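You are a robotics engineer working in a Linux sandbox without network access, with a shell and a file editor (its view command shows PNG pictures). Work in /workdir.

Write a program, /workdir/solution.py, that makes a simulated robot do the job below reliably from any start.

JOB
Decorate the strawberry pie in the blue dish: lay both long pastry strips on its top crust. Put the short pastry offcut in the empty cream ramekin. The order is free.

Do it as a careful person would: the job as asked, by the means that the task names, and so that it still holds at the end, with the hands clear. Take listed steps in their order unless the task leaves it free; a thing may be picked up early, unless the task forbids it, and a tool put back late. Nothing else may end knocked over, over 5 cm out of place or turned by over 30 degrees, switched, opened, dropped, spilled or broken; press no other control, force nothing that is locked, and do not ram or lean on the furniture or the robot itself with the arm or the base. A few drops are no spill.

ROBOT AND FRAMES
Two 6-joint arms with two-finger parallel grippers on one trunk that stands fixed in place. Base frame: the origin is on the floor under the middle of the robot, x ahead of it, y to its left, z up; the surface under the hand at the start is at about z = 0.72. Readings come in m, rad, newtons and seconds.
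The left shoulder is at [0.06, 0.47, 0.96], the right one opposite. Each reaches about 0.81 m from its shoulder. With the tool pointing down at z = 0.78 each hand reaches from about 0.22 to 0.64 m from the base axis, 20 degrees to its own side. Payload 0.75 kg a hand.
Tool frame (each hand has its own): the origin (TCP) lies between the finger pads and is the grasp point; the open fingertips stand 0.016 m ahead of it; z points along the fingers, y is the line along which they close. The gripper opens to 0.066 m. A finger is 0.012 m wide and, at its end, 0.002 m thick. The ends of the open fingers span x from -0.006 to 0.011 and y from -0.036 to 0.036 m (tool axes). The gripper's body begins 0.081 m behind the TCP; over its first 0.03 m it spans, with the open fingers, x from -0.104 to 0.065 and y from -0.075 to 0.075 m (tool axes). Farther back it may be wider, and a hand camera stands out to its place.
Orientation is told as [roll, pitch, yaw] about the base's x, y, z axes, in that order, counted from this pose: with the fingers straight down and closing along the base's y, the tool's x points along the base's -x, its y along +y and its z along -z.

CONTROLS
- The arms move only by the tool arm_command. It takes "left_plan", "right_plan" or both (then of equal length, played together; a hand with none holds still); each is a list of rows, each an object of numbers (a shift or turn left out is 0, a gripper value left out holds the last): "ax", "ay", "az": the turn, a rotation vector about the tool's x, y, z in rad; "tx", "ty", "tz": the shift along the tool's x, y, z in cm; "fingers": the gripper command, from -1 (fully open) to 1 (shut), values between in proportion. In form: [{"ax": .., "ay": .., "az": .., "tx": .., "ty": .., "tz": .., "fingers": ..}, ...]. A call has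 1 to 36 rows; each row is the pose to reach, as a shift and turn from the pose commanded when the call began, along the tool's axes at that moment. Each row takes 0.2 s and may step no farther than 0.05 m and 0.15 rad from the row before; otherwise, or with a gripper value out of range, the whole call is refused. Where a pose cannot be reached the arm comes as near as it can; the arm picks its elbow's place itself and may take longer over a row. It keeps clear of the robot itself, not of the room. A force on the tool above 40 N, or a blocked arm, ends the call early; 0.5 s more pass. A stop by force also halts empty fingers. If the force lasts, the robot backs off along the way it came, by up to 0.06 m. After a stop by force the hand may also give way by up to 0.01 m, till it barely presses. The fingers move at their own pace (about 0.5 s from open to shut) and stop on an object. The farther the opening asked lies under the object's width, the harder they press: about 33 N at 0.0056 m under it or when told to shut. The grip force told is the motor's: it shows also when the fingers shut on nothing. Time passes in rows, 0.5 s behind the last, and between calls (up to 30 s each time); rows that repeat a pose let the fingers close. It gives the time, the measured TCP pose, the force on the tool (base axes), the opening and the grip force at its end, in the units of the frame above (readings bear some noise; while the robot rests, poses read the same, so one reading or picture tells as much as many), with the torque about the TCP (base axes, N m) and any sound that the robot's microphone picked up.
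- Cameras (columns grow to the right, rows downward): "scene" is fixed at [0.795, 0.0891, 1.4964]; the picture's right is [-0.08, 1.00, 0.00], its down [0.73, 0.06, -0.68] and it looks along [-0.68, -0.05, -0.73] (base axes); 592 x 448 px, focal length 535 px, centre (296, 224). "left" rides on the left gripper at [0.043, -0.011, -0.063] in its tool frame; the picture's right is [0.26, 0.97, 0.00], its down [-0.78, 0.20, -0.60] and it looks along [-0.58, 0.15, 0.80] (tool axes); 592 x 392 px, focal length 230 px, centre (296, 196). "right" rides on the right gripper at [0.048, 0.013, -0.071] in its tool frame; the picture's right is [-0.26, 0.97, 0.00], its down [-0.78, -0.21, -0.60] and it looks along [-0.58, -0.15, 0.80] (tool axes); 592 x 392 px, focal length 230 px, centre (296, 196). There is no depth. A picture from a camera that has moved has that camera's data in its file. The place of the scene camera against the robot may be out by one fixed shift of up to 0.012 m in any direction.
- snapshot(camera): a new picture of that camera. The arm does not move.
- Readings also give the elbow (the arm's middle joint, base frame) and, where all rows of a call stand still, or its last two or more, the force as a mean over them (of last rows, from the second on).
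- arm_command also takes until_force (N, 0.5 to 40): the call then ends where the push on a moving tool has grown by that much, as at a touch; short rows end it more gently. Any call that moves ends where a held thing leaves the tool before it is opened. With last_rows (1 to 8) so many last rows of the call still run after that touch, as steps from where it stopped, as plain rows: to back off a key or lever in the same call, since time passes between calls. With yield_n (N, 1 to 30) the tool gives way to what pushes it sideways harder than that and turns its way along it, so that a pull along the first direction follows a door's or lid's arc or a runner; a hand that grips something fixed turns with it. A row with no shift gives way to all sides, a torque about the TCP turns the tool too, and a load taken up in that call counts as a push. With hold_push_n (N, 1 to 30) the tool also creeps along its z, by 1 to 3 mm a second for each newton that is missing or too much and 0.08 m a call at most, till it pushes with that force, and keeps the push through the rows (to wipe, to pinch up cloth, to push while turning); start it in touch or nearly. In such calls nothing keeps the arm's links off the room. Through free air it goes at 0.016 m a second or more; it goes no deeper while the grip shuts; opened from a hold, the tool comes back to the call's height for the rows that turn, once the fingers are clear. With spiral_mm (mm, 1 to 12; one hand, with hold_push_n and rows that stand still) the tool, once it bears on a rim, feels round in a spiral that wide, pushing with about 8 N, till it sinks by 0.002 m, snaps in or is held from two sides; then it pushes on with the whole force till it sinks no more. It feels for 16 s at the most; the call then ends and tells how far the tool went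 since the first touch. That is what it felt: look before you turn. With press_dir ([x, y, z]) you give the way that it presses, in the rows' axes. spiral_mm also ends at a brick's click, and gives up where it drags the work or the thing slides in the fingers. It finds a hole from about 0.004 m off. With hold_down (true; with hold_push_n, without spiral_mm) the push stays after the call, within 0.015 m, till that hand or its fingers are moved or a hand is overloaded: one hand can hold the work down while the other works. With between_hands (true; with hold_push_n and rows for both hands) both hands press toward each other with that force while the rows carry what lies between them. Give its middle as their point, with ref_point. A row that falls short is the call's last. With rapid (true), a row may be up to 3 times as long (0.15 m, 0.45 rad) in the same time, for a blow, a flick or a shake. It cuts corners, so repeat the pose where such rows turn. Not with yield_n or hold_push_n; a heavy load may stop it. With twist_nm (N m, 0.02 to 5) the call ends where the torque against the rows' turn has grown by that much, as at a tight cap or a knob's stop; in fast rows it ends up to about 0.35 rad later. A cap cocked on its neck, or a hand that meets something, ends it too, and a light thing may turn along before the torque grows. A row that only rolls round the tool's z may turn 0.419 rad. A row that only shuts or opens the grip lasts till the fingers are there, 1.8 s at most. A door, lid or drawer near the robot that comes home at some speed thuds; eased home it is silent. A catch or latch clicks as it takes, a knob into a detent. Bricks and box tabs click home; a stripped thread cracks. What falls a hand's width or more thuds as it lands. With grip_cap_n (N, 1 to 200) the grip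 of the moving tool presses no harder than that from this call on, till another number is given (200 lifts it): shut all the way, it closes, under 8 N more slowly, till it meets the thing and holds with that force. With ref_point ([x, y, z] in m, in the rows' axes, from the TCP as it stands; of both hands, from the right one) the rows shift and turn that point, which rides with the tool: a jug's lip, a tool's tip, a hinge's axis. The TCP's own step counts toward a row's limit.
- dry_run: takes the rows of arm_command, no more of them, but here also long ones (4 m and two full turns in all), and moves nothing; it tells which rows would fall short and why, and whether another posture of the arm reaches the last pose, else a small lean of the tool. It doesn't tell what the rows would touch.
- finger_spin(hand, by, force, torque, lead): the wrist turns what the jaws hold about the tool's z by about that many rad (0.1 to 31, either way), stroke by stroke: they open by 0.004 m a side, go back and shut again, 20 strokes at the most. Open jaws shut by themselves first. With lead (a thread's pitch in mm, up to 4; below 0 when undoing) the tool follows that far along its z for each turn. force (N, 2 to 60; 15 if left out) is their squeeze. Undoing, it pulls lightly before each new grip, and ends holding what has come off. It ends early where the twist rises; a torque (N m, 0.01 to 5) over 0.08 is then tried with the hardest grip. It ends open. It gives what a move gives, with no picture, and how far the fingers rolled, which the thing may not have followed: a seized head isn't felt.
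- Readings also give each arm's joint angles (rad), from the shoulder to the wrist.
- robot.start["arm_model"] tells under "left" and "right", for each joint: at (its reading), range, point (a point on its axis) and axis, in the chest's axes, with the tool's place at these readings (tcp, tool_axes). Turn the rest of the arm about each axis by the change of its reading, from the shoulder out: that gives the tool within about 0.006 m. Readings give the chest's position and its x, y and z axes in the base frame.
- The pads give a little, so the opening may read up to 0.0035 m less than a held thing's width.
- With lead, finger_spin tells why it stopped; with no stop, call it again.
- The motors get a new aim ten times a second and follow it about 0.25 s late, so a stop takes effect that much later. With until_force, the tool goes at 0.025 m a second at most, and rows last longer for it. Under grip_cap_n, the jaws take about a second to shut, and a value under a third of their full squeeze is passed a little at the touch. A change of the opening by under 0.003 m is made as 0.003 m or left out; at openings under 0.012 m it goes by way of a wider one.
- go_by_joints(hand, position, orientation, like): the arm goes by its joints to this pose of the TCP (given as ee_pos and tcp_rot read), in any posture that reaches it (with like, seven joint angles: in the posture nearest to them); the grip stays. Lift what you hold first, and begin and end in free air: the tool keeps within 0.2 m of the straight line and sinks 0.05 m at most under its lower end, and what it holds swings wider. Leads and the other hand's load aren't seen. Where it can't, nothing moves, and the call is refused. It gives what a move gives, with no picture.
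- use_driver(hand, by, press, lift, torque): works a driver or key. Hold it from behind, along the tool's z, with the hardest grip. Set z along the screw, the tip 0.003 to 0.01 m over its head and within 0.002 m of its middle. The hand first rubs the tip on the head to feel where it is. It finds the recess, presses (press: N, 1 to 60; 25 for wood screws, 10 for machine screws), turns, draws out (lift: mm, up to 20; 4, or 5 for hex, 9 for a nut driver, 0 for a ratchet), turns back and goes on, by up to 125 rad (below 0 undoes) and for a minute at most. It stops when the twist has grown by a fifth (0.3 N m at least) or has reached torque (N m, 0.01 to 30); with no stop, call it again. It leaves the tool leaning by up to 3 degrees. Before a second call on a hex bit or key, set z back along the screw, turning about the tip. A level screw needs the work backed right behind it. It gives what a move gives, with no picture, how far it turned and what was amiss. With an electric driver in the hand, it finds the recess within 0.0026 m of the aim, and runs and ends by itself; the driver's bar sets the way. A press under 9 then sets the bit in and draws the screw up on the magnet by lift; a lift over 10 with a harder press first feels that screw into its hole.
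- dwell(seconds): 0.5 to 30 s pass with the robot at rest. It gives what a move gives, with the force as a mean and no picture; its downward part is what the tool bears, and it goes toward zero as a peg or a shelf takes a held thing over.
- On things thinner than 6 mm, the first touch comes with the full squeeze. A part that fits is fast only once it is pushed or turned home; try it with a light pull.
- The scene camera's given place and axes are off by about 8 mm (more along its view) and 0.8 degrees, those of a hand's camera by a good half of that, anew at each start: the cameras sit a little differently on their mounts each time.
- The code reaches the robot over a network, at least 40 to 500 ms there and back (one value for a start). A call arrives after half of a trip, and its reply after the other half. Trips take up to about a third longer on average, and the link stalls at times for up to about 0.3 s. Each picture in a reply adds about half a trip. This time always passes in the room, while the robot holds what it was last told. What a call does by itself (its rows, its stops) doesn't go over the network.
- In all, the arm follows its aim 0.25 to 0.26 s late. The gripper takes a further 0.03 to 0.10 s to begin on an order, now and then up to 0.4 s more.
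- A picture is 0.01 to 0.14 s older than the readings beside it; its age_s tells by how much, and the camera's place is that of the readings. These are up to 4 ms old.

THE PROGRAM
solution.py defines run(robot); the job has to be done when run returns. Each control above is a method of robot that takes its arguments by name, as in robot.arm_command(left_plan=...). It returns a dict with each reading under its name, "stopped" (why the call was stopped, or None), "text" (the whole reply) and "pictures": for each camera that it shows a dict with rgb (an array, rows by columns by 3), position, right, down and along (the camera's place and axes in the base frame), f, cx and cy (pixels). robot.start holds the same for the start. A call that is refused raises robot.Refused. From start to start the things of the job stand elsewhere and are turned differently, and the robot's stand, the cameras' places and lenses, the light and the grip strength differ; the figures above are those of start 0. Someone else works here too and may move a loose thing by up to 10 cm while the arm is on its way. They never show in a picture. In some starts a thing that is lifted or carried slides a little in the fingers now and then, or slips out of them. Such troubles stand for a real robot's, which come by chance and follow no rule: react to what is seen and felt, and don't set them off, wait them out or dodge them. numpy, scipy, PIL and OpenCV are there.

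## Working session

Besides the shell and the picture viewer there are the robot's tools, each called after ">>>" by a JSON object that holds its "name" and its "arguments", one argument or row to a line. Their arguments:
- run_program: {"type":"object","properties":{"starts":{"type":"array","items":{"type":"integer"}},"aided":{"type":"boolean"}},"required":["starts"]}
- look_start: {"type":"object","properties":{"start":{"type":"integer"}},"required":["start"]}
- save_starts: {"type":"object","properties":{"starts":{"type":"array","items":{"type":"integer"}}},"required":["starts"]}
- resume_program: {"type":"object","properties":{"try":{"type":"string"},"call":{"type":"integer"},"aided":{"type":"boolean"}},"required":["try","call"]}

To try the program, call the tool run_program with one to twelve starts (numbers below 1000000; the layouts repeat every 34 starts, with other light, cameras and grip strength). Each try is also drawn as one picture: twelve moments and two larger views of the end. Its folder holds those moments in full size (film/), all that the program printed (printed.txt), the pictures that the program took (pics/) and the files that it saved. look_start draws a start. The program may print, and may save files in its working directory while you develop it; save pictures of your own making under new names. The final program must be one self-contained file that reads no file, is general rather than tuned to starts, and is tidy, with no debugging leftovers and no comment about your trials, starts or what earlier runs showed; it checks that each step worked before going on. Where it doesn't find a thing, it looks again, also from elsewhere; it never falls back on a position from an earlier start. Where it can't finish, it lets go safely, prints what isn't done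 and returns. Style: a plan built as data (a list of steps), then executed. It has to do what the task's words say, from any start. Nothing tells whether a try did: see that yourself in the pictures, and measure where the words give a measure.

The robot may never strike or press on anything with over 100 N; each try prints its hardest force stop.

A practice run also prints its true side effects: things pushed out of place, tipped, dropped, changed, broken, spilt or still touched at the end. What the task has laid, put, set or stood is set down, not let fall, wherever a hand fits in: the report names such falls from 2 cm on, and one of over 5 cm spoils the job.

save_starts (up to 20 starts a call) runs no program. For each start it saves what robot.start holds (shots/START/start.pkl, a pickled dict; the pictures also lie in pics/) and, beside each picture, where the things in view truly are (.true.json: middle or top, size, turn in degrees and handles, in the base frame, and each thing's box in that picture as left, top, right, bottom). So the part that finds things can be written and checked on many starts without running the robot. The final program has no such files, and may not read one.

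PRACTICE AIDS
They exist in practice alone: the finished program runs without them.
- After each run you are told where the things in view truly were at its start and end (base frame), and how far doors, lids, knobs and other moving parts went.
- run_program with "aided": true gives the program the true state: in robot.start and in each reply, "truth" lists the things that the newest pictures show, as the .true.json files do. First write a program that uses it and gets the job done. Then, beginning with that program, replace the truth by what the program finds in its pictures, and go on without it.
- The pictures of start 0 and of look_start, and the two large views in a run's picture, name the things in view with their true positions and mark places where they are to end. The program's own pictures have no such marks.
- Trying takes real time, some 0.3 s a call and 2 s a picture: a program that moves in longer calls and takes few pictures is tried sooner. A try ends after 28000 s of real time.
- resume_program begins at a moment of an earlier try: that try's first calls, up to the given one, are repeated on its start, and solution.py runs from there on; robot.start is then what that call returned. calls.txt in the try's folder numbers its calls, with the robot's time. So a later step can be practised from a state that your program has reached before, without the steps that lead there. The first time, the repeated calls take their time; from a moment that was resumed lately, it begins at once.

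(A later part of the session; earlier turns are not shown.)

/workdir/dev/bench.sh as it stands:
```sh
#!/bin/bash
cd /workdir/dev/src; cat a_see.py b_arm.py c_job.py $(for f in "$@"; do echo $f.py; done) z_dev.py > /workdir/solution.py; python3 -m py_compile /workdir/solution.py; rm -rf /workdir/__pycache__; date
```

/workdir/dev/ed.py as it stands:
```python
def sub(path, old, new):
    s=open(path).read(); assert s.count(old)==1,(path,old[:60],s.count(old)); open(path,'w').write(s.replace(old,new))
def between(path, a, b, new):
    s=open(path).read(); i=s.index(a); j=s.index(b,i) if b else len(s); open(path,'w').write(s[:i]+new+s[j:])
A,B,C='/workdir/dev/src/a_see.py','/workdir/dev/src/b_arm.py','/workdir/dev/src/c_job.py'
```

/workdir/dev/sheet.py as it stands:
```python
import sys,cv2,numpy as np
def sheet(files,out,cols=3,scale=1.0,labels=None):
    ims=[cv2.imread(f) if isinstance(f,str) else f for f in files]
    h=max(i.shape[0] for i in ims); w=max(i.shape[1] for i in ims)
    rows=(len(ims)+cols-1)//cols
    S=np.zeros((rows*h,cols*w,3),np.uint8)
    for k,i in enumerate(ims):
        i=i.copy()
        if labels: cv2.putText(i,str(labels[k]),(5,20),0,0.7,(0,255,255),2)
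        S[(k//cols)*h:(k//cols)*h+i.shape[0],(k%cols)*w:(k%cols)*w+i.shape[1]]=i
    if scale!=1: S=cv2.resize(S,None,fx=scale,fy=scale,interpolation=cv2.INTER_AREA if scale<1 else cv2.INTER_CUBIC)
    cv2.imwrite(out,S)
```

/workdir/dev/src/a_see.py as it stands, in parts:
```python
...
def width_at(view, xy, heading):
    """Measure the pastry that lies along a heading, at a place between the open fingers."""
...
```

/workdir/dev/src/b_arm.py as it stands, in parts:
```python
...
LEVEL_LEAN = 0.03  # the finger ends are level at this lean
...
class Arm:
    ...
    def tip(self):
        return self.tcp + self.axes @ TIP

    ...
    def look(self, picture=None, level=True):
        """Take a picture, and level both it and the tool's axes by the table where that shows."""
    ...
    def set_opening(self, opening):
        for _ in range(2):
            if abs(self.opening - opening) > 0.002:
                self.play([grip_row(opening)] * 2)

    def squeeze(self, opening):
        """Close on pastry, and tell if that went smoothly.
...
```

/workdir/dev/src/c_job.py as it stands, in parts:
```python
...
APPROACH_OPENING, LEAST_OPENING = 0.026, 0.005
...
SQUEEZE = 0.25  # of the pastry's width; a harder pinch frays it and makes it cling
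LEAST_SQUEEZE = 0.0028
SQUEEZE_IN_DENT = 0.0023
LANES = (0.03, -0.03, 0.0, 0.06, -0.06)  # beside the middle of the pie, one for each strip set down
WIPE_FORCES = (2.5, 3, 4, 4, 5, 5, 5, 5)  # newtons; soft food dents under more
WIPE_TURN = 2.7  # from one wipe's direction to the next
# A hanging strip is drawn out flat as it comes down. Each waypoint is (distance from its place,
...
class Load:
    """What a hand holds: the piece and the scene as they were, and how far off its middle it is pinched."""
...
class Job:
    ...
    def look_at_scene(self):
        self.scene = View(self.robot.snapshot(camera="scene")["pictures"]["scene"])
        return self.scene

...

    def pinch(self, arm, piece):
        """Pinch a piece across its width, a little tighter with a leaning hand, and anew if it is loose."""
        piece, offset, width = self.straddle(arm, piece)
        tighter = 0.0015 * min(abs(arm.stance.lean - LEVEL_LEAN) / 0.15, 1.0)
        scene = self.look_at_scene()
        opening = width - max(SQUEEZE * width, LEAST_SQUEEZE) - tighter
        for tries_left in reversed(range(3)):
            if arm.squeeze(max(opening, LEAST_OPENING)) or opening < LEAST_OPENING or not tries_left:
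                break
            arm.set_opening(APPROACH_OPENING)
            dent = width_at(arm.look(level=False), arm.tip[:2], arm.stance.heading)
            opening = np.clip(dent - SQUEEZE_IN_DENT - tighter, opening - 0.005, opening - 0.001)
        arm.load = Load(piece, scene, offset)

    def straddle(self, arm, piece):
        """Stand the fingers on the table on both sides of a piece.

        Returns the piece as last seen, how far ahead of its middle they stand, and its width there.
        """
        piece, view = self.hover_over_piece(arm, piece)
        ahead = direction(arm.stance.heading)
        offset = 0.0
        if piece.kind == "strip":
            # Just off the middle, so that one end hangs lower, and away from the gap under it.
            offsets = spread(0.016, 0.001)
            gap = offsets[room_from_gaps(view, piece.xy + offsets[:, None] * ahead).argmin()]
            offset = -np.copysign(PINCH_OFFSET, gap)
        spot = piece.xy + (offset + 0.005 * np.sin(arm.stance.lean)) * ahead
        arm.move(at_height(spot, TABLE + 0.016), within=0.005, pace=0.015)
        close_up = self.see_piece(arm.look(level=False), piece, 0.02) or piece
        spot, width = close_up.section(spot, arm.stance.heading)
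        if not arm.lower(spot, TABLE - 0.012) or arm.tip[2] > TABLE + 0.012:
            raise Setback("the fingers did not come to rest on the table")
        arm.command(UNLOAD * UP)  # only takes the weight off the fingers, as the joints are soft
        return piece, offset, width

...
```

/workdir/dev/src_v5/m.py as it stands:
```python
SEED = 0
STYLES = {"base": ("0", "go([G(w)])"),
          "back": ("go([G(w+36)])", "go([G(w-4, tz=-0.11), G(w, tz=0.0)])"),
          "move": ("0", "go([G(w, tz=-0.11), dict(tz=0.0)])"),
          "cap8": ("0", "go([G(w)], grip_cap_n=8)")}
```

```bash
cd /workdir && cat dev/src/a_see.py
```

```text
"""Lay two pastry strips on the pie's top crust and put the offcut in the cream ramekin.

The scene camera gives a rough map, from which a plan (a list of steps) is built. Each step is
steered and checked with the hand's own camera. After the plan, or after a step that failed, the
table is surveyed anew and whatever is still to do is planned again.

Units are metres and radians, in the base frame unless the tool's axes are named.
"""
from dataclasses import dataclass, replace

import cv2
import numpy as np
from scipy.ndimage import grey_closing, map_coordinates
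from scipy.spatial.transform import Rotation

TABLE = 0.72
PASTRY_TOP = TABLE + 0.003
SLAT_PITCHES = (0.04, 0.065)
TRAVEL_HEIGHT = TABLE + 0.13  # lets a hanging strip clear the pie's rim
WORK_AREA = ((0.14, -0.75), (0.95, 0.75))

UP = np.array([0.0, 0.0, 1.0])
POINTING_DOWN = np.diag([-1.0, 1.0, -1.0])
FULL_OPENING = 0.066
# In the tool's axes: the point between the finger ends, and the edge of one finger end (with y
# counted outward from its pad).
TIP = np.array([0.003, 0.0, 0.016])
FINGER_EDGE = np.array([[0.0112, 0.0060, 0.0020], [0.0078, 0.0005, 0.0160],
                        [-0.0019, 0.0004, 0.0165], [-0.0096, 0.0026, 0.0005]])


@dataclass(frozen=True)
class Vessel:
    """A round thing that takes pastry; rim and floor are heights in the base frame."""
    name: str
    radius: float
    rim: float
    floor: float
    foot_radius: float  # 0 where the side differs in colour from the top
    hover: float  # the height at which the fingers arrive over it
    release: float  # how wide they may open in it
    play: float  # how far they may be swayed or wiped there


PIE = Vessel("pie", 0.124, rim=TABLE + 0.054, floor=TABLE + 0.055, foot_radius=0.0,
             hover=TABLE + 0.105, release=0.05, play=0.024)
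RAMEKIN = Vessel("ramekin", 0.0445, rim=TABLE + 0.044, floor=TABLE + 0.006, foot_radius=0.04,
                 hover=TABLE + 0.085, release=0.028, play=0.017)
BARE_TABLE = Vessel("table", 0.045, rim=TABLE, floor=TABLE, foot_radius=0.0,
                    hover=TABLE + 0.07, release=0.05, play=0.024)


@dataclass
class Piece:
    """A piece of pastry that lies loose; it is clear where bare table was seen all round it."""
    xy: np.ndarray
    angle: float
    area: float
    clear: bool
    cells: np.ndarray
    yellow: float  # as the camera that found it sees it
    kind: str = None

    @property
    def small(self):
        return self.area < 680e-6

    def section(self, spot, heading):
        """Return the middle and the width of the piece where fingers at a spot close on it."""
        across = direction(heading + np.pi / 2)
        apart = abs((self.cells - spot) @ direction(heading))
        low, high = np.percentile((self.cells[apart < apart.min() + 0.005] - spot) @ across, [5, 95])
        return spot + across * (low + high) / 2, (high - low) / 0.9


# ------------------------------------------------------------------------------------- geometry

def unit(vectors):
    return vectors / np.linalg.norm(vectors, axis=-1, keepdims=True)


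def direction(angle):
    return np.stack([np.cos(angle), np.sin(angle)], axis=-1)


def wrap(angle, period=2 * np.pi):
    return (angle + period / 2) % period - period / 2


def distance(a, b):
    return np.linalg.norm(np.subtract(a, b), axis=-1)


def turn(vector):
    return Rotation.from_rotvec(vector).as_matrix()


def turn_vector(matrix):
    return Rotation.from_matrix(matrix).as_rotvec()


def at_height(xy, z):
    return np.concatenate([xy, np.full(np.shape(xy)[:-1] + (1,), z)], axis=-1)


def grid(*ranges):
    return np.stack(np.meshgrid(*ranges, indexing="ij"), axis=-1)


def spread(half, step):
    return np.arange(-round(half / step), round(half / step) + 1) * step


def around(xy, half):
    return np.asarray(xy) - half, np.asarray(xy) + half


def cells_of(area, step):
    (x0, y0), (x1, y1) = area
    return grid(np.arange(x0, x1, step), np.arange(y0, y1, step))


def disc(diameter, step):
    size = int(diameter / step) | 1
    return cv2.getStructuringElement(cv2.MORPH_ELLIPSE, (size, size))


def grow(mask, by, step):
    return cv2.dilate(mask.astype(np.uint8), disc(2 * by, step)) > 0


# --------------------------------------------------------------------------------------- seeing

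class View:
    """A picture with its camera's pose, split into lightness, yellowness and redness."""

    def __init__(self, picture):
        self.rgb = np.asarray(picture["rgb"], np.uint8)
        self.position = np.array(picture["position"], float)
        self.axes = np.column_stack([picture[name] for name in ("right", "down", "along")])
        self.focal = picture["f"]
        self.centre = np.array([picture["cx"], picture["cy"]]) - 0.5
        smooth = cv2.GaussianBlur(self.rgb.astype(np.float32), (0, 0), 0.7)
        red, green, blue = cv2.split(np.log(smooth + 10))
        self.light = smooth.mean(axis=2) / max(np.percentile(smooth.mean(axis=2), 95), 1.0)
        self.glare = np.interp(smooth.mean(axis=2), (200, 235), (0.0, 1.0))
        self.yellow = green - blue
        self.red = red - green - np.percentile((red - green)[self.light > 0.4], 15)  # less the colour cast

    def swing(self, rotation, pivot):
        self.position = pivot + rotation @ (self.position - pivot)
        self.axes = rotation @ self.axes

    def pixels(self, points):
        local = (points - self.position) @ self.axes
        return self.centre + self.focal * local[..., :2] / np.maximum(local[..., 2:], 1e-4)

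    def rays(self, pixels):
        return unit(at_height((pixels - self.centre) / self.focal, 1.0) @ self.axes.T)

    def sample(self, image, points, outside=0.0):
        return read_pixels(image, self.pixels(points), outside)


def read_pixels(image, pixels, outside=0.0):
    return map_coordinates(image, [pixels[..., 1], pixels[..., 0]], order=1, cval=outside)


def fit_camera_mount(view, tcp, axes, opening):
    """Find how far a hand camera sits from its told place, from where it sees the finger ends.

    Returns the shift in the tool's axes and how clearly the fingers stood out (0 to 1).
    """
    shares = np.linspace(0.1, 0.9, 9)[:, None]
    points, normals = [], []
    for side in (-1, 1):
        edge = tcp + ((FINGER_EDGE + [0, opening / 2, 0]) * [1, side, 1]) @ axes.T
        for start, end in zip(edge, edge[1:]):
            along = unit(view.pixels(end) - view.pixels(start))
            points.extend(start + shares * (end - start))
            normals.extend([side * np.array([-along[1], along[0]])] * len(shares))
    points, normals = np.array(points), np.array(normals)
    shade = np.log(view.light + 0.05)
    best = np.zeros(3)
    for half, step, band in ((0.012, 0.001, 2.5), (0.0015, 0.00025, 1.2)):
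        across = spread(half, step)
        shifts = best + grid(across, across, 2 * across).reshape(-1, 3) @ view.axes.T
        pixels = view.pixels(points - shifts[:, None])
        contrast = read_pixels(shade, pixels + band * normals) - read_pixels(shade, pixels - band * normals)
        scores = np.tanh(contrast).mean(axis=1)
        best = shifts[scores.argmax()]
    return axes.T @ best, scores.max()


def fit_table_tilt(view):
    """Return the turn that makes the table level in this view, or None if too little of it shows.

    The gaps between the slats are parallel, which gives the slope along them, and evenly
    spaced, which gives the slope across them.
    """
    lines = cv2.createLineSegmentDetector().detect(cv2.cvtColor(view.rgb, cv2.COLOR_RGB2GRAY))[0]
    if lines is None:
        return None
    ends = lines.reshape(-1, 2, 2)
    rays = view.rays(ends)
    lengths, middles = distance(ends[:, 0], ends[:, 1]), unit(rays.sum(axis=1))
    height = view.position[2] - TABLE
    near = (lengths > 18) & (-middles[:, 2] > height / np.hypot(height, 0.38))
    if near.sum() < 12:
        return None
    lengths, middles, normals = lengths[near], middles[near], unit(np.cross(rays[near, 0], rays[near, 1]))

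    def agreement(ways):
        miss = (ways @ normals.T) / np.sqrt(1.001 - (ways @ middles.T) ** 2)
        return np.exp(-(miss / 0.012) ** 2)

    bearing, slope = grid(np.arange(0, np.pi, 0.009), spread(0.2, 0.009)).reshape(-1, 2).T
    ways = unit(np.column_stack([direction(bearing), slope]))
    along = ways[(agreement(ways) @ lengths).argmax()]
    for _ in range(4):
        along = np.linalg.eigh((normals.T * agreement(along) * lengths ** 2) @ normals)[1][:, 0]
    gaps = agreement(along) > 0.2
    if gaps.sum() < 12 or lengths[gaps].sum() < 1500:
        return None

    across = unit(np.cross(UP, along))
    up = np.cross(along, across)
    angles = np.arctan2(middles[gaps] @ across, -middles[gaps] @ up)
    dark_side = np.sign(np.cross(normals[gaps], middles[gaps]) @ along)
    weights = np.sqrt(lengths[gaps]) / np.sqrt(lengths[gaps]).sum()
    slope, pitch = grid(spread(0.2, 0.002), np.geomspace(*SLAT_PITCHES, 150)).reshape(-1, 2).T
    phases = np.exp(2j * np.pi * height * np.tan(angles - slope[:, None]) / pitch[:, None])
    evenness = sum(np.abs(phases @ (weights * (dark_side == side))) for side in (-1, 1))
    if evenness.max() < 0.85:
        return None
    slope = slope[evenness.argmax()]
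    return turn(np.cross(up * np.cos(slope) - across * np.sin(slope), UP))


def room_from_gaps(view, places):
    """Tell how far each of some neighbouring places lies from the middle of a gap between slats."""
    middle, steps = places.mean(axis=0), spread(0.1, 0.001)
    ways = direction(np.radians(np.arange(0, 180, 1.5)))
    frames = np.stack([ways, ways[:, ::-1] * [-1, 1]], axis=1)
    points = middle + grid(steps, spread(0.08, 0.008)) @ frames[:, None]
    shade = np.log(view.sample(view.light, at_height(points, TABLE)) + 0.05)
    depths = np.minimum(grey_closing(shade, (1, 13, 1)) - shade, 0.7).mean(axis=2)
    best = depths.var(axis=1).argmax()
    pitches = np.linspace(*SLAT_PITCHES, 100)
    waves = np.exp(2j * np.pi * steps / pitches[:, None]) @ np.maximum(depths[best] - np.median(depths[best]), 0) ** 2
    pitch, wave = pitches[abs(waves).argmax()], waves[abs(waves).argmax()]
    return abs(wrap((places - middle) @ ways[best] - np.angle(wave) / (2 * np.pi) * pitch, pitch))


def find_pieces(view, area, step):
    """Find the loose pastry in an area: small patches, yellower than the plain top around them."""
    cells = cells_of(area, step)
    points = at_height(cells, PASTRY_TOP)
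    light, yellow, red = (view.sample(image, points) for image in (view.light, view.yellow, view.red))
    bleach = 1 / (1 + 0.8 * view.sample(view.glare, points))
    seen = light > 0.16
    if not seen.any():
        return []
    usual = np.median(yellow[seen])
    coded = np.clip(np.where(seen, yellow - usual, 0) * 400 + 128, 0, 255).astype(np.uint8)
    ground = usual + (cv2.medianBlur(coded, int(0.05 / step) | 1).astype(float) - 128) / 400
    excess = (yellow - ground) / bleach
    pastry = (seen & (excess > 0.09) & (red < 0.35)).astype(np.uint8)
    cores = cv2.morphologyEx(pastry, cv2.MORPH_OPEN, disc(0.0065, step))
    count, labels = cv2.connectedComponents(pastry & cv2.dilate(cores, disc(0.018, step)))
    candidates = []
    for label in range(1, count):
        patch = (labels == label) & (cores > 0)
        size = patch.sum() * step ** 2
        if 190e-6 < size < 1700e-6 and np.median(excess[patch]) > 0.115:
            offsets = cells[patch] - cells[patch].mean(axis=0)
            axis = np.linalg.eigh(offsets.T @ offsets)[1][:, 1]
            length, width = np.ptp(offsets @ axis) + step, np.ptp(offsets @ [-axis[1], axis[0]]) + step
            if 0.016 < length < 0.11 and width < 0.05 and 0.0065 < size / length < 0.026:
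                candidates.append((patch, np.arctan2(axis[1], axis[0]), size))
    taken = grow(np.isin(labels, [labels[patch][0] for patch, _, _ in candidates]) & (cores > 0), 0.004, step)
    pieces = []
    for patch, angle, size in candidates:
        ring = grow(patch, 0.014, step) & ~taken
        plain = ring & seen & (yellow < np.median((yellow - 0.08 * bleach)[patch])) & (red < np.median(red[patch]) + 0.1)
        if plain.sum() > max(0.8 * (ring & seen).sum(), 0.3 * ring.sum()):
            on_table = 0.9 < np.median(light[ring]) / np.median(light[patch]) < 1.3
            clear = on_table and plain.sum() > 0.92 * ring.sum()
            pieces.append(Piece(cells[patch].mean(axis=0), angle, size, clear, cells[patch], np.median(yellow[patch])))
    return pieces


def find_bare_table(view, near, step):
    """Return the places around a piece of pastry that have 6 cm of bare table on every side."""
    cells = cells_of(around(near, 0.4), step)
    points = at_height(cells, TABLE)
    light, yellow, red = (view.sample(image, points) for image in (view.light, view.yellow, view.red))
    sample = (abs(distance(cells, near) - 0.04) < 0.015) & (light > 0.16)
    bare = (light > 0.45 * np.median(light[sample])) & (yellow < np.median(yellow[sample]) + 0.06) \
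        & (red < np.median(red[sample]) + 0.06)
    bare = cv2.morphologyEx(bare.astype(np.uint8), cv2.MORPH_CLOSE, disc(0.016, step))
    return cells[cv2.erode(bare, disc(0.12, step), borderValue=0) > 0]


def width_at(view, xy, heading):
    """Measure the pastry that lies along a heading, at a place between the open fingers."""
    across = spread(0.012, 0.0002)
    points = at_height(xy + grid(spread(0.003, 0.001), across) @ direction(heading + np.array([0, np.pi / 2])), PASTRY_TOP)
    yellow, lit = view.sample(view.yellow, points), view.sample(view.light, points) > 0.16
    halfway = (np.median(yellow[:, abs(across) < 0.002]) + np.median(view.yellow[view.light > 0.7])) / 2
    return np.median(((yellow > halfway) & lit).sum(axis=1)) * 0.0002


def yellow_at_fingers(views, tcp, axes, opening):
    """Return the yellowness of what stays at the finger ends in several views, while the background shifts."""
    ends = views[-1].pixels(tcp + (FINGER_EDGE[1] + [0, opening / 2, 0]) * [[1, -1, 1], [1, 1, 1]] @ axes.T)
    beyond = grid(np.arange(-19, 20), np.arange(-19, -4)).reshape(-1, 2)
    pixels = ends[:, None] + beyond[np.hypot(*beyond.T) < 20]
    yellow = np.min([read_pixels(cv2.dilate(view.yellow, np.ones((5, 5))), pixels) for view in views], axis=0)
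    return np.percentile(yellow, 94, axis=1).max()


def floor_points(vessel, xy, radius):
    """Return one point for each square millimetre of a vessel's floor around a place."""
    cells = cells_of(around(xy, radius), 0.001)
    return at_height(cells[distance(cells, xy) < radius], vessel.floor)


def shows_in_ramekin(view, xy):
    """Tell if a patch of the ramekin's floor is more orange than the rest, as pastry is."""
    orange = view.sample(view.yellow + view.red, floor_points(RAMEKIN, xy, 0.028))
    return (orange > np.median(orange) + 0.08).sum() > 60


def shows_on_pie(before, after, xy):
    """Tell if the crust has changed around a place; a strip differs from it only by its shading."""
    points = floor_points(PIE, xy, 0.05)
    change = np.log((after.sample(after.light, points) + 0.05) / (before.sample(before.light, points) + 0.05))
    return (abs(change - np.median(change)) > 0.07).sum() > 80


def outline_scores(view, vessel, centres, band):
    """Tell for each centre how well a yellowish outline of the vessel's shape stands there."""
    normals = direction(np.linspace(0, 2 * np.pi, 48, endpoint=False))
    edge = centres[:, None] + vessel.radius * normals
    if vessel.foot_radius:
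        eye, scale = view.position[:2], (view.position[2] - vessel.rim) / (view.position[2] - TABLE)
        foot = eye + (centres[:, None] + vessel.foot_radius * normals - eye) * scale
        edge = np.where(((foot - edge) * normals).sum(axis=-1, keepdims=True) > 0, foot, edge)
    lit = np.where((view.light > 0.2) & (view.red < 0.35), view.yellow, np.nan)
    surroundings = lit if vessel.foot_radius else view.yellow
    inside, middle, outside = (view.sample(image, at_height(edge + offset * normals, vessel.rim), np.nan)
                               for image, offset in ((lit, -band), (lit, -0.5 * vessel.radius), (surroundings, band)))
    contrast = np.tanh((np.fmin(inside, middle + 0.03) - outside) / 0.12)
    seen = ~np.isnan(inside + outside)
    return np.where(seen, contrast, 0).sum(axis=1) / np.maximum(seen.sum(axis=1), 0.35 * len(normals)) \
        * (0.7 + 0.3 * seen.mean(axis=1))


def find_vessel(view, vessel, area, least_score=0.45):
    """Return the middle of the pie or the ramekin within an area, or None."""
    band = 0.003 + 0.05 * vessel.radius
    centres = cells_of(area, 0.006).reshape(-1, 2)
    best = centres[outline_scores(view, vessel, centres, band + 0.002).argmax()]
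    centres = cells_of(around(best, 0.008), 0.001).reshape(-1, 2)
    scores = outline_scores(view, vessel, centres, band)
    top = scores > scores.max() - 0.03
    return centres[top].mean(axis=0) if scores.max() > least_score else None
```

```bash
cd /workdir && cat dev/src/probe.py dev/src/z1.py dev/src/m.py dev/src/z_dev.py; cat dev/ends.py; ls; ls -d runs/* 2>/dev/null | tail -5
```

```text
# ---- development probes
def _state(arm, r=None):
    r = r or arm.robot.snapshot(camera=arm.hand)
    T = [t for t in r.get("truth", []) if t["name"] in ("pastry strip", "pastry offcut")]
    if not T: return "?"
    t = max(T, key=lambda t: t["top_z"] - 0.3 * max(distance(t["centre"][:2], arm.tip[:2]) - 0.03, 0)); c = np.array(t["corners"])
    d = distance(t["centre"][:2], arm.tip[:2])
    if d > 0.11: return "gone"
    held = t["top_z"] > arm.tip[2] - 0.012
    return ("H" if held else "f") + f"{distance(c[:, None], c).max()*1000:.0f}" + ("" if held or t["centre"][2] < 0.76 else f"^{t['top_z']*1000-775:.0f}")
def _wrap(cls, name, after=None, before=None):
    f = getattr(cls, name)
    def g(*a, **k):
        if before: before(*a)
        r = f(*a, **k)
        if after: after(r, *a)
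        return r
    g.__name__ = name; setattr(cls, name, g)
_say = lambda *a: print(*a, end=" ")
_AIDED = lambda arm: "truth" in arm.robot.start
def _before(job, arm, p):
    if "vary" in globals(): vary(job, arm, p)
_wrap(Job, "straddle", lambda r, job, arm, p: _say(f"{p.kind[0]}{p.xy[0]*100:.0f}{arm.hand[0].upper()}" + (f" l{np.degrees(arm.stance.lean):.0f}" if abs(arm.stance.lean - 0.03) > 0.03 else "") + (f" @{r[1]*1000:.0f}" if abs(r[1]) > 0.006 else "") + f" {r[2]*1000:.1f}"), _before)
_wrap(Arm, "squeeze", lambda r, arm, w: _say(f">{w*1000:.1f}" + ("" if r else "!")))
_wrap(Job, "set_down", before=lambda job, arm, xy, st, v: _say(">" + v.name[0], _state(arm) if _AIDED(arm) else ""))
_wrap(Job, "lay_in_goal", lambda r, job, arm, p: print("ok"))
_wrap(Arm, "wipe", lambda r, arm, *a: _say("w"))
_checks, _now = [], {}
_yaf = yellow_at_fingers
def yellow_at_fingers(views, tcp, axes, opening):
    arm = _now["arm"]; s = _yaf(views, tcp, axes, opening); st = _state(arm) if _AIDED(arm) else ""
    _checks.append(dict(views=[dict(rgb=v.rgb, position=v.position, cam=v.axes, f=v.focal, centre=v.centre) for v in views], tcp=tcp, axes=axes, opening=opening, state=st, score=s - arm.load.piece.yellow, ref=arm.load.piece.yellow))
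    _pickle.dump(_checks, open("checks.pkl", "wb")); _say(f"{st}:{_checks[-1]['score']*100:+.0f}")
    return s
_wrap(Job, "is_empty", before=lambda job, arm, *a: _now.update(arm=arm))


def run(robot):
    job = Job(robot); job.survey(); arm = job.arms["left"]; job.clear_way_for("left")
    rng = np.random.default_rng(int(abs(robot.start["left_wrist_force"][0]) * 1e5 + abs(robot.start["left_ee_pos"][0]) * 1e4) + SEED); out = []
    piece = [p for p in job.loose if p.kind == KIND]; piece = max(piece, key=lambda p: distance(p.xy, SHOULDERS["left"][:2]))
    def st():
        r = robot.snapshot(camera="left"); T = [t for t in r["truth"] if t["name"] == "pastry " + KIND]; R["pics"].append(r["pictures"]["left"]["rgb"][20:260, 176:416])
        if not T: return "?"
        t = min(T, key=lambda t: distance(t["centre"], arm.tip)); c = np.array(t["corners"]); R["T"].append(t)
        return ("H" if t["top_z"] > max(arm.tip[2] - 0.014, TABLE + 0.012) else "f") + f"{distance(c[:, None], c).max()*1000:.0f}"
    for key in list(rng.permutation(list(STYLES)))[:TRIES]:
        S = dict(DEFAULT, **STYLES[key]); R = dict(key=key, pics=[], T=[]); out.append(R)
        try:
            piece, view = job.hover_over_piece(arm, piece); ahead = direction(arm.stance.heading)
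            offsets = spread(0.016, 0.001); gap = offsets[room_from_gaps(view, piece.xy + offsets[:, None] * ahead).argmin()]
            spot = piece.xy + (eval(S["at"]) + 0.005 * np.sin(arm.stance.lean)) * ahead
            arm.move(at_height(spot, TABLE + 0.016), within=0.005, pace=0.015)
            close_up = job.see_piece(arm.look(level=False), piece, 0.02) or piece
            spot, W = close_up.section(spot, arm.stance.heading)
            arm.lower(spot, TABLE - 0.012); R["z"] = arm.tip[2] - TABLE; eval(S["pre"]); st(); R["tip"] = arm.tip; R["ahead"] = ahead
            w = eval(S["w"]); ok = arm.squeeze(w); st()
            eval(S["post"])
            arm.play([arm.row(l * UP - 0.6 * l * at_height(ahead, 0)) for l in S["lift"]]); a = st()
            arm.command(at_height(-0.1 * ahead, 0), pace=0.04); R["res"] = b = st()
            print(key, f"l{np.degrees(arm.stance.lean):.0f} g{gap*1000:.0f} z{R['z']*1000:.1f} {W*1000:.1f}>{w*1000:.1f}{'' if ok else '!'}", a, b, end=" | ")
            if a[0] == "H": break
        except Setback as e:
            print(key, e); break
    _pickle.dump(out, open("out.pkl", "wb"))
SEED, TRIES, KIND = 0, 3, "offcut"
DEFAULT = dict(at="0", pre="arm.command(UNLOAD * UP)", w="0.75 * W - 0.0015", post="0", lift=(0.008, 0.02, 0.04, 0.07))
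STYLES = {"base": {}, "gap": dict(at="gap"), "tight": dict(w="0.005"), "gaptight": dict(at="gap", w="0.005"),
          "press": dict(pre="0", w="0.5 * W"), "off": dict(at="-np.copysign(0.004, gap)", w="0.5 * W")}


# ---- development recorder
import pickle as _pickle, time as _time, traceback as _tb
np.set_printoptions(precision=4, suppress=True)
class _Rec:
    def __init__(s, r): s.r = r; s.start = r.start; s.Refused = r.Refused; s.log = [("start", None, r.start)]
    def __getattr__(s, n):
        def f(**k):
            r = getattr(s.r, n)(**k)
            tag = "/".join(fr.name for fr in _tb.extract_stack()[:-1] if fr.name not in ("<module>", "run", "execute", "f", "command", "look"))
            s.log.append((n, dict(k, tag=tag), r))
            if r.get("stopped") and "left the tool" not in r["stopped"]: print("  STOP", len(s.log) - 1, tag.split("/")[-3:], r["stopped"])
            return r
        return f
_run = run
def run(robot):
    rec = _Rec(robot); t = _time.time()
    try: _run(rec)
    finally:
        print("calls", len(rec.log), "real", round(_time.time() - t)); _pickle.dump(rec.log, open("log.pkl", "wb"))
import sys,glob,os
sys.path.insert(0,'/workdir/dev')
from lg import *
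ims,labs=[],[]
for d in sorted(glob.glob(f'/workdir/runs/{sys.argv[1]}_start*'),key=lambda d:int(d.split('start')[1])):
    if len(sys.argv)>2 and d.split('start')[1] not in sys.argv[2:]: continue
    f=sorted(glob.glob(d+'/pics/*scene.png'))[-1]; im=cv2.imread(f)
    ims.append(im[190:448,40:592]); labs.append(d.split('start')[1])
sheet(ims,'/workdir/dev/view/a.png',3,1,labs)
dev
pics
runs
shots
solution.py
start0
runs/063_start51
runs/063_start52
runs/063_start6
runs/063_start72
runs/063_start74
```

```bash
cd /workdir && for d in runs/063_*; do echo "$d: $(head -c 600 $d/printed.txt | tr '\n' ' ')"; done; cat dev/lg.py | head -60
```

```text
runs/063_start13: gap l42 g-1 z5.1 14.3>9.3! f39 f39 | off l42 g-2 z5.3 12.9>6.4 H40 H38 | calls 68 real 95 
runs/063_start17: off l40 g0 z3.2 14.2>7.1! H33 H31 | calls 33 real 51 
runs/063_start18: gap l42 g0 z4.2 14.0>9.0! f37 f37 | tight l44 g-2 z5.0 13.8>5.0! f41 f40 | press l36 g16 z3.6 9.9>5.0! H38 H38 | calls 103 real 143 
runs/063_start38: tight l42 g0 z4.5 13.6>5.0! H34 H36 | calls 31 real 69 
runs/063_start4: base l42 g-1 z4.3 13.1>8.3 f37 f37 | press l42 g-1 z4.3 13.8>6.9 f43 f43 | gap l36 g15 z4.1 9.7>5.8! H39 H40 | calls 105 real 109 
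runs/063_start40: gaptight l42 g0 z3.7 13.7>5.0! f41 f41 | press l34 g16 z2.6 12.6>6.3! H50 H50 | calls 59 real 77 
runs/063_start47: base l42 g0 z5.1 13.8>8.8! f40 f40 | tight l42 g-1 z6.7 12.5>5.0! H42 H45 | calls 66 real 99 
runs/063_start51: tight l40 g0 z3.1 13.8>5.0! f45 f46 | gap the offcut is not where it was calls 45 real 67 
runs/063_start52: gaptight l44 g-1 z4.2 14.0>5.0! H44 H45 | calls 56 real 112 
runs/063_start6: press l42 g0 z4.1 13.6>6.8 H41 H39 | calls 32 real 49 
runs/063_start72: gap l42 g0 z4.2 13.9>8.9 f38 f38 | base l42 g0 z4.3 14.1>9.1 f38 f38 | off l42 g0 z4.9 14.6>7.3! f42 f42 | calls 102 real 104 
runs/063_start74: gap l42 g0 z4.8 13.2>8.4 f39 f39 | gaptight l42 g-1 z3.7 12.6>5.0! f40 f40 | base l34 g2 z2.6 13.4>8.6 f42 f42 | calls 89 real 151 
import sys,pickle,cv2,numpy as np
sys.path.insert(0,'/workdir/dev')
from sheet import sheet
np.set_printoptions(precision=4,suppress=True,linewidth=190)
def log(run): return pickle.load(open(f'/workdir/runs/{run}/log.pkl','rb'))
def short(k): return '/'.join(k['tag'].split('/')[-2:])
def pics(run,a=0,b=10000): return [(i,short(k),list(r['pictures'].values())[0]) for i,(n,k,r) in enumerate(log(run)) if n=='snapshot' and a<=i<=b]
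if __name__=='__main__':
    run,mode=sys.argv[1:3]; a,b=(int(sys.argv[3]),int(sys.argv[4])) if len(sys.argv)>3 else (0,10000)
    if mode in('pics','crop'):
        P=pics(run,a,b); f=(lambda im:im) if mode=='pics' else (lambda im:im[0:260,166:426])
        sheet([f(p['rgb'])[...,::-1] for i,t,p in P],'/workdir/dev/view/a.png',4 if mode=='pics' else 7,0.7 if mode=='pics' else 1,[f'{i} {t.split("/")[-1]}' for i,t,p in P])
    else:
        for i,(n,k,r) in enumerate(log(run)):
            if not(a<=i<=b) or i==0: continue
            if n=='snapshot':
                if mode in('truth','all'):
                    for t in r.get('truth',[]):
                        if 'corners' in t and 'pastry' in t['name']:
                            c=np.array(t['corners']); print(i,short(k),t['name'][7:],t['centre'],'top',t['top_z'],'sides',np.round(np.linalg.norm(c-np.roll(c,1,0),axis=1)*1000)[:2])
                elif mode=='calls': print(i,'snap')
            elif mode in('calls','all'):
                h='left' if 'left_plan' in k else 'right'; row=k[h+'_plan'][-1]
                print(i,short(k),h[0],len(k[h+'_plan']),np.round([row.get(a,0)*10 for a in ('tx','ty','tz')],1),'t',r['time'],r[h+'_ee_pos'],'F',r[h+'_wrist_force'],r[h+'_gripper_width'],r['stopped'] or '')
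```

```bash
cd /workdir && cp -r dev/src dev/src_v6 && python3 - <<'E'
import sys; sys.path.insert(0,'dev')
from ed import *
sub(C,'''LEAST_SQUEEZE = 0.0028
''','''LEAST_SQUEEZE = 0.0028
# A leaning hand pinches with the fingers' corners: (lean, further share of the width to squeeze).
LEANING_SQUEEZE = np.array([[0.0, 0.0], [0.15, 0.1], [0.4, 0.1], [0.55, 0.27]])
STEEP_LEAN = 0.5
''')
between(C,'    def pinch(self','    def straddle','''    def pinch(self, arm, piece):
        """Pinch a piece across its width, tighter with a leaning hand, and anew if it is loose."""
        piece, offset, width = self.straddle(arm, piece)
        slant = abs(arm.stance.lean - LEVEL_LEAN)
        tighter = width * np.interp(slant, *LEANING_SQUEEZE.T)
        scene = self.look_at_scene()
        opening = width - max(SQUEEZE * width, LEAST_SQUEEZE) - tighter
        for tries_left in reversed(range(3 if slant < STEEP_LEAN else 1)):
            if arm.squeeze(max(opening, LEAST_OPENING)) or opening < LEAST_OPENING or not tries_left:
                break
            arm.set_opening(APPROACH_OPENING)
            dent = width_at(arm.look(level=False), arm.tip[:2], arm.stance.heading)
            opening = np.clip(dent - SQUEEZE_IN_DENT - tighter, opening - 0.005, opening - 0.001)
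        arm.load = Load(piece, scene, offset)

''')
sub(C,'''        offset = 0.0
        if piece.kind == "strip":''','''        offset, spot = 0.0, piece.xy
        if piece.kind == "strip":''')
sub(C,'''        spot = piece.xy + (offset + 0.005 * np.sin(arm.stance.lean)) * ahead
''','''            spot = piece.xy + (offset + 0.005 * np.sin(arm.stance.lean)) * ahead
''')
E
dev/bench.sh probe
```

```text
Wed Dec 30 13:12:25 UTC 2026
```

>>> {"name": "run_program", "arguments": {
  "starts": [26,27,28,29,30,31,4,6,13,8],
  "aided": true
}}

```text
start 26: the program ran to its end; ended at 196 s after 148 calls; force stops 4, the hardest at 40 N; side effects: none; picture: runs/064_start26/film.png
truly, at the start (base frame, m): pastry offcut middle [0.379, 0.03, 0.722]; ramekin middle [0.378, -0.146, 0.743], turned -64.0 degrees; pastry strip middle [0.349, 0.128, 0.722]; strawberry pie middle [0.372, 0.437, 0.753]; pastry strip middle [0.449, 0.135, 0.722]; pie dish middle [0.372, 0.434, 0.751], turned 0.0 degrees; baking sheet middle [0.39, 0.43, 0.729], turned 0.0 degrees
truly, at the end (base frame, m): pastry offcut middle [0.379, 0.03, 0.722]; ramekin middle [0.378, -0.146, 0.743], turned -64.0 degrees; pastry strip middle [0.352, 0.412, 0.782]; strawberry pie middle [0.372, 0.437, 0.753]; pastry strip middle [0.406, 0.446, 0.779]; pie dish middle [0.372, 0.434, 0.751], turned 0.0 degrees; baking sheet middle [0.39, 0.43, 0.729], turned 0.0 degrees
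  STOP 7 ['travel', 'move', 'play'] stopped in row 2 (right hand): the force on the tool passed its limit at 40 N (the readings are from after the stop); the commanded pose is now the measured one
Setback: the right hand ran into something.
s46L 16.7 >12.5 >p H54 f62^7:-20 ok
s36L 13.4 >10.0! >7.5 >p H39 f53^15:-19 ok
  STOP 128 ['travel', 'move', 'play'] stopped in row 2 (right hand): the force on the tool passed its limit at 40 N (the readings are from after the stop); the commanded pose is now the measured one
Setback: the right hand ran into something.
  STOP 136 ['travel', 'move', 'play'] stopped in row 1 (right hand): the force on the tool passed its limit at 40 N (the readings are from after the stop); the commanded pose is now the measured one
Setback: the right hand ran into something.
  STOP 144 ['travel', 'move', 'play'] stopped in row 2 (right hand): the force on the tool passed its limit at 40 N (the readings are from after the stop); the commanded pose is now the measured one
Setback: the right hand ran into something.
Not done: 1 of 1 offcut(s) not placed at the ramekin.
calls 149 real 485

start 27: the program ran to its end; ended at 278 s after 207 calls; force stops 0; side effects: none; picture: runs/064_start27/film.png
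truly, at the start (base frame, m): pastry offcut middle [0.379, -0.07, 0.722]; ramekin middle [0.274, -0.216, 0.743], turned -7.0 degrees; pastry strip middle [0.349, 0.028, 0.722]; strawberry pie middle [0.372, 0.337, 0.753]; pastry strip middle [0.449, 0.035, 0.722]; pie dish middle [0.372, 0.334, 0.751], turned 0.0 degrees; baking sheet middle [0.39, 0.33, 0.729], turned 0.0 degrees
truly, at the end (base frame, m): pastry offcut middle [0.388, -0.071, 0.723]; ramekin middle [0.264, -0.23, 0.743], turned -5.0 degrees; pastry strip middle [0.377, 0.335, 0.782]; strawberry pie middle [0.372, 0.337, 0.753]; pastry strip middle [0.433, 0.33, 0.78]; pie dish middle [0.372, 0.334, 0.751], turned 0.0 degrees; baking sheet middle [0.39, 0.33, 0.729], turned 0.0 degrees
o35R 15.4 >11.5 >r gone gone:-6 w gone:-14 ok
s42L 16.6 >12.4 H66:-0 >p H51 f58^11:-21 ok
s32L 13.5 >10.1! >6.1! >5.1 >p H46 f53^16:-21 ok
calls 208 real 827

start 28: the program ran to its end; ended at 200 s after 176 calls; force stops 0; side effects: none; picture: runs/064_start28/film.png
truly, at the start (base frame, m): pastry offcut middle [0.379, -0.07, 0.722]; ramekin middle [0.294, -0.16, 0.743], turned -142.0 degrees; pastry strip middle [0.349, 0.028, 0.722]; strawberry pie middle [0.372, 0.337, 0.753]; pastry strip middle [0.449, 0.035, 0.722]; pie dish middle [0.372, 0.334, 0.751], turned 0.0 degrees; baking sheet middle [0.39, 0.33, 0.729], turned 0.0 degrees
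truly, at the end (base frame, m): pastry offcut middle [0.296, -0.162, 0.73]; ramekin middle [0.294, -0.16, 0.743], turned -142.0 degrees; pastry strip middle [0.346, 0.311, 0.784]; strawberry pie middle [0.372, 0.337, 0.753]; pastry strip middle [0.403, 0.337, 0.78]; pie dish middle [0.372, 0.334, 0.751], turned 0.0 degrees; baking sheet middle [0.39, 0.33, 0.729], turned 0.0 degrees
o38R 13.4 >10.0 >r H37 f37:-24 ok
s45L 16.3 >12.2! >10.8 >p H52 f53^13:-9 ok
s35L 9.9 >7.1! >5.0! >p H42 f55^15:-22 ok
calls 177 real 523

start 29: the program ran to its end; ended at 174 s after 177 calls; force stops 0; side effects: none; picture: runs/064_start29/film.png
truly, at the start (base frame, m): pastry offcut middle [0.379, -0.07, 0.722]; ramekin middle [0.293, -0.187, 0.743], turned -151.0 degrees; pastry strip middle [0.349, 0.028, 0.722]; strawberry pie middle [0.372, 0.337, 0.753]; pastry strip middle [0.449, 0.035, 0.722]; pie dish middle [0.372, 0.334, 0.751], turned 0.0 degrees; baking sheet middle [0.39, 0.33, 0.729], turned 0.0 degrees
truly, at the end (base frame, m): pastry offcut middle [0.295, -0.188, 0.73]; ramekin middle [0.293, -0.187, 0.743], turned -151.0 degrees; pastry strip middle [0.367, 0.335, 0.781]; strawberry pie middle [0.372, 0.337, 0.753]; pastry strip middle [0.434, 0.343, 0.777]; pie dish middle [0.372, 0.334, 0.751], turned 0.0 degrees; baking sheet middle [0.39, 0.33, 0.729], turned 0.0 degrees
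o40R 13.7 >10.2! >9.2 >r H38 f38:-19 ok
s47L 17.2 >12.8! >11.8 >p H53 f56^9:-17 ok
s37L 13.3 >9.9 >p H36 f51^16:-17 ok
calls 178 real 491

start 30: the program ran to its end; ended at 223 s after 185 calls; force stops 0; side effects: none; picture: runs/064_start30/film.png
truly, at the start (base frame, m): pastry offcut middle [0.379, -0.07, 0.722]; ramekin middle [0.242, -0.174, 0.743], turned -41.0 degrees; pastry strip middle [0.349, 0.028, 0.722]; strawberry pie middle [0.372, 0.337, 0.753]; pastry strip middle [0.449, 0.035, 0.722]; pie dish middle [0.372, 0.334, 0.751], turned 0.0 degrees; baking sheet middle [0.39, 0.33, 0.729], turned 0.0 degrees
truly, at the end (base frame, m): pastry offcut middle [0.252, -0.18, 0.73]; ramekin middle [0.256, -0.185, 0.743], turned -43.0 degrees; pastry strip middle [0.414, 0.337, 0.782]; strawberry pie middle [0.372, 0.337, 0.753]; pastry strip middle [0.356, 0.308, 0.779]; pie dish middle [0.372, 0.334, 0.751], turned 0.0 degrees; baking sheet middle [0.39, 0.33, 0.729], turned 0.0 degrees
o37R 14.6 >10.9 >r H34 f36:-6 w gone:-19 ok
s34L 13.1 >9.8 >p H39 f52^15:-15 ok
s44L 16.5 >12.4 >p H52 f62^8:-19 ok
calls 186 real 525

start 31: the program ran to its end; ended at 258 s after 229 calls; force stops 0; side effects: none; picture: runs/064_start31/film.png
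truly, at the start (base frame, m): pastry offcut middle [0.379, -0.02, 0.722]; ramekin middle [0.313, -0.121, 0.743], turned -2.0 degrees; pastry strip middle [0.349, 0.078, 0.722]; strawberry pie middle [0.372, 0.387, 0.753]; pastry strip middle [0.449, 0.085, 0.722]; pie dish middle [0.372, 0.384, 0.751], turned 0.0 degrees; baking sheet middle [0.39, 0.38, 0.729], turned 0.0 degrees
truly, at the end (base frame, m): pastry offcut middle [0.308, -0.121, 0.73]; ramekin middle [0.308, -0.12, 0.743], turned -3.0 degrees; pastry strip middle [0.346, 0.367, 0.784]; strawberry pie middle [0.372, 0.387, 0.753]; pastry strip middle [0.4, 0.383, 0.779]; pie dish middle [0.372, 0.384, 0.751], turned 0.0 degrees; baking sheet middle [0.39, 0.38, 0.729], turned 0.0 degrees
o38R 15.3 >11.4 >r H34 f33:-19 ok
s45L 16.2 >12.1 >p H49 H71:+9 w H46:+8 w f52^11:-18 ok
s35L 13.1 >9.8 >p H40 f51^17:-18 ok
calls 230 real 986

start 4: the program ran to its end; ended at 223 s after 221 calls; force stops 0; side effects: none; picture: runs/064_start4/film.png
truly, at the start (base frame, m): pastry offcut middle [0.671, 0.077, 0.722]; ramekin middle [0.615, -0.098, 0.743], turned 6.0 degrees; pastry strip middle [0.581, 0.125, 0.722]; strawberry pie middle [0.378, 0.36, 0.753]; pastry strip middle [0.646, 0.201, 0.722]; pie dish middle [0.38, 0.358, 0.751], turned 45.0 degrees; baking sheet middle [0.396, 0.368, 0.729], turned 45.0 degrees
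truly, at the end (base frame, m): pastry offcut middle [0.655, 0.105, 0.722]; ramekin middle [0.615, -0.098, 0.743], turned 6.0 degrees; pastry strip middle [0.37, 0.341, 0.78]; strawberry pie middle [0.378, 0.36, 0.753]; pastry strip middle [0.395, 0.378, 0.78]; pie dish middle [0.38, 0.358, 0.751], turned 45.0 degrees; baking sheet middle [0.396, 0.368, 0.729], turned 45.0 degrees
o67L l42 14.3 >6.8 f41:-19 Setback: the offcut did not come up.
s65L l24 16.6 >10.8! >8.8 >p H40 f48^13:-17 ok
s58L l16 13.2 >8.6! >5.4 >p H35 f54^12:-8 ok
o67L l40 12.9 >6.2 f46:-20 Setback: the offcut did not come up.
Not done: 1 of 1 offcut(s) not placed at the ramekin.
calls 222 real 535

start 6: the program ran to its end; ended at 407 s after 297 calls; force stops 1, the hardest at 40 N; side effects: none; picture: runs/064_start6/film.png
truly, at the start (base frame, m): pastry offcut middle [0.671, 0.077, 0.722]; ramekin middle [0.684, -0.159, 0.743], turned 76.0 degrees; pastry strip middle [0.581, 0.125, 0.722]; strawberry pie middle [0.378, 0.36, 0.753]; pastry strip middle [0.646, 0.201, 0.722]; pie dish middle [0.38, 0.358, 0.751], turned 45.0 degrees; baking sheet middle [0.396, 0.368, 0.729], turned 45.0 degrees
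truly, at the end (base frame, m): pastry offcut middle [0.685, -0.104, 0.732]; ramekin middle [0.662, -0.116, 0.743], turned 77.0 degrees; pastry strip middle [0.364, 0.336, 0.784]; strawberry pie middle [0.378, 0.36, 0.753]; pastry strip middle [0.406, 0.385, 0.781]; pie dish middle [0.38, 0.358, 0.751], turned 45.0 degrees; baking sheet middle [0.396, 0.368, 0.729], turned 45.0 degrees
o67L l42 14.2 >6.8 >t H39 f25:-21 o45R l28 15.1 >8.8! >5.0 >r H32   STOP 121 ['is_empty', 'move', 'play'] stopped in row 2 (right hand): the force on the tool passed its limit at 40 N (the readings are from after the stop); the commanded pose is now the measured one
Setback: the right hand ran into something.
gone:-22 s65L l24 16.3 >10.6! >8.3 >p H36 f43^16:-10 ok
s58L l16 13.0 >8.4! >5.0 >p H34 f52^15:-20 ok
Not done: 1 of 1 offcut(s) not placed at the ramekin.
calls 298 real 861

start 13: the program ran to its end; ended at 402 s after 293 calls; force stops 5, the hardest at 40 N; side effects: none; picture: runs/064_start13/film.png
truly, at the start (base frame, m): pastry offcut middle [0.671, 0.077, 0.722]; ramekin middle [0.647, -0.142, 0.743], turned -91.0 degrees; pastry strip middle [0.581, 0.126, 0.722]; strawberry pie middle [0.378, 0.36, 0.753]; pastry strip middle [0.646, 0.201, 0.722]; pie dish middle [0.38, 0.358, 0.751], turned 45.0 degrees; baking sheet middle [0.396, 0.368, 0.729], turned 45.0 degrees
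truly, at the end (base frame, m): pastry offcut middle [0.634, -0.164, 0.731]; ramekin middle [0.63, -0.16, 0.743], turned -87.0 degrees; pastry strip middle [0.365, 0.334, 0.783]; strawberry pie middle [0.378, 0.36, 0.753]; pastry strip middle [0.422, 0.417, 0.778]; pie dish middle [0.38, 0.358, 0.751], turned 45.0 degrees; baking sheet middle [0.396, 0.368, 0.729], turned 45.0 degrees
o65L l42 14.5 >7.0 >t H67 f31:-26   STOP 77 ['straddle', 'move', 'play'] stopped in row 3 (right hand): the force on the tool passed its limit at 40 N (the readings are from after the stop); the commanded pose is now the measured one
Setback: the right hand ran into something.
s63L l24 17.2 >11.2 >p H41 f49^11:-14 ok
s56L l16 13.6 >8.8! >6.1 >p H30 f49^16:-23 ok
  STOP 192 ['straddle', 'move', 'play'] stopped in row 3 (right hand): the force on the tool passed its limit at 40 N (the readings are from after the stop); the commanded pose is now the measured one
Setback: the right hand ran into something.
  STOP 204 ['straddle', 'move', 'play'] stopped in row 3 (right hand): the force on the tool passed its limit at 40 N (the readings are from after the stop); the commanded pose is now the measured one
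Setback: the right hand ran into something.
o39R l20 13.5 >8.8 >r H33   STOP 255 ['is_empty', 'move', 'play'] stopped in row 4 (right hand): the force on the tool passed its limit at 40 N (the readings are from after the stop); the commanded pose is now the measured one
Setback: the right hand ran into something.
  STOP 256 ['rise', 'move', 'play'] stopped in row 2 (right hand): the force on the tool passed its limit at 40 N (the readings are from after the stop); the commanded pose is now the measured one
Setback: the right hand ran into something.
gone:-21 Not done: 1 of 1 offcut(s) not placed at the ramekin.
calls 294 real 858

start 8: the program ran to its end; ended at 814 s after 695 calls; force stops 0; side effects: none; picture: runs/064_start8/film.png
truly, at the start (base frame, m): pastry offcut middle [0.289, -0.388, 0.722]; ramekin middle [0.242, -0.154, 0.743], turned 97.0 degrees; pastry strip middle [0.337, -0.298, 0.722]; strawberry pie middle [0.572, -0.096, 0.753]; pastry strip middle [0.413, -0.364, 0.722]; pie dish middle [0.57, -0.098, 0.751], turned -45.0 degrees
truly, at the end (base frame, m): pastry offcut middle [0.239, -0.17, 0.729]; ramekin middle [0.255, -0.153, 0.743], turned 100.0 degrees; pastry strip middle [0.587, -0.045, 0.777]; strawberry pie middle [0.58, -0.088, 0.753]; pastry strip middle [0.567, -0.051, 0.78]; pie dish middle [0.578, -0.09, 0.751], turned -47.0 degrees; baking sheet middle [0.58, -0.113, 0.729], turned -45.0 degrees
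o28R 13.7 >10.3 >r H34 f34:-2 w f35:-2 w f36:-2 w f43:-3 w f45:-2 w f43:-2 w f43:-15 ok
s33R 13.7 >10.3 >p H36 f48^14:-4 w f47^14:-3 w f47^14:-3 w f49^13:-4 w f48^13:-3 w f48^13:-3 w f47^13:-4 w f47^13:-3 w f46^13:-3 Setback: the strip clings to the fingers.
gone:-16 s41R 16.6 >12.4! >7.4 >p H48 f46^13:-14 ok
Not done: 1 of 2 strip(s) not placed at the pie.
calls 696 real 1820
```

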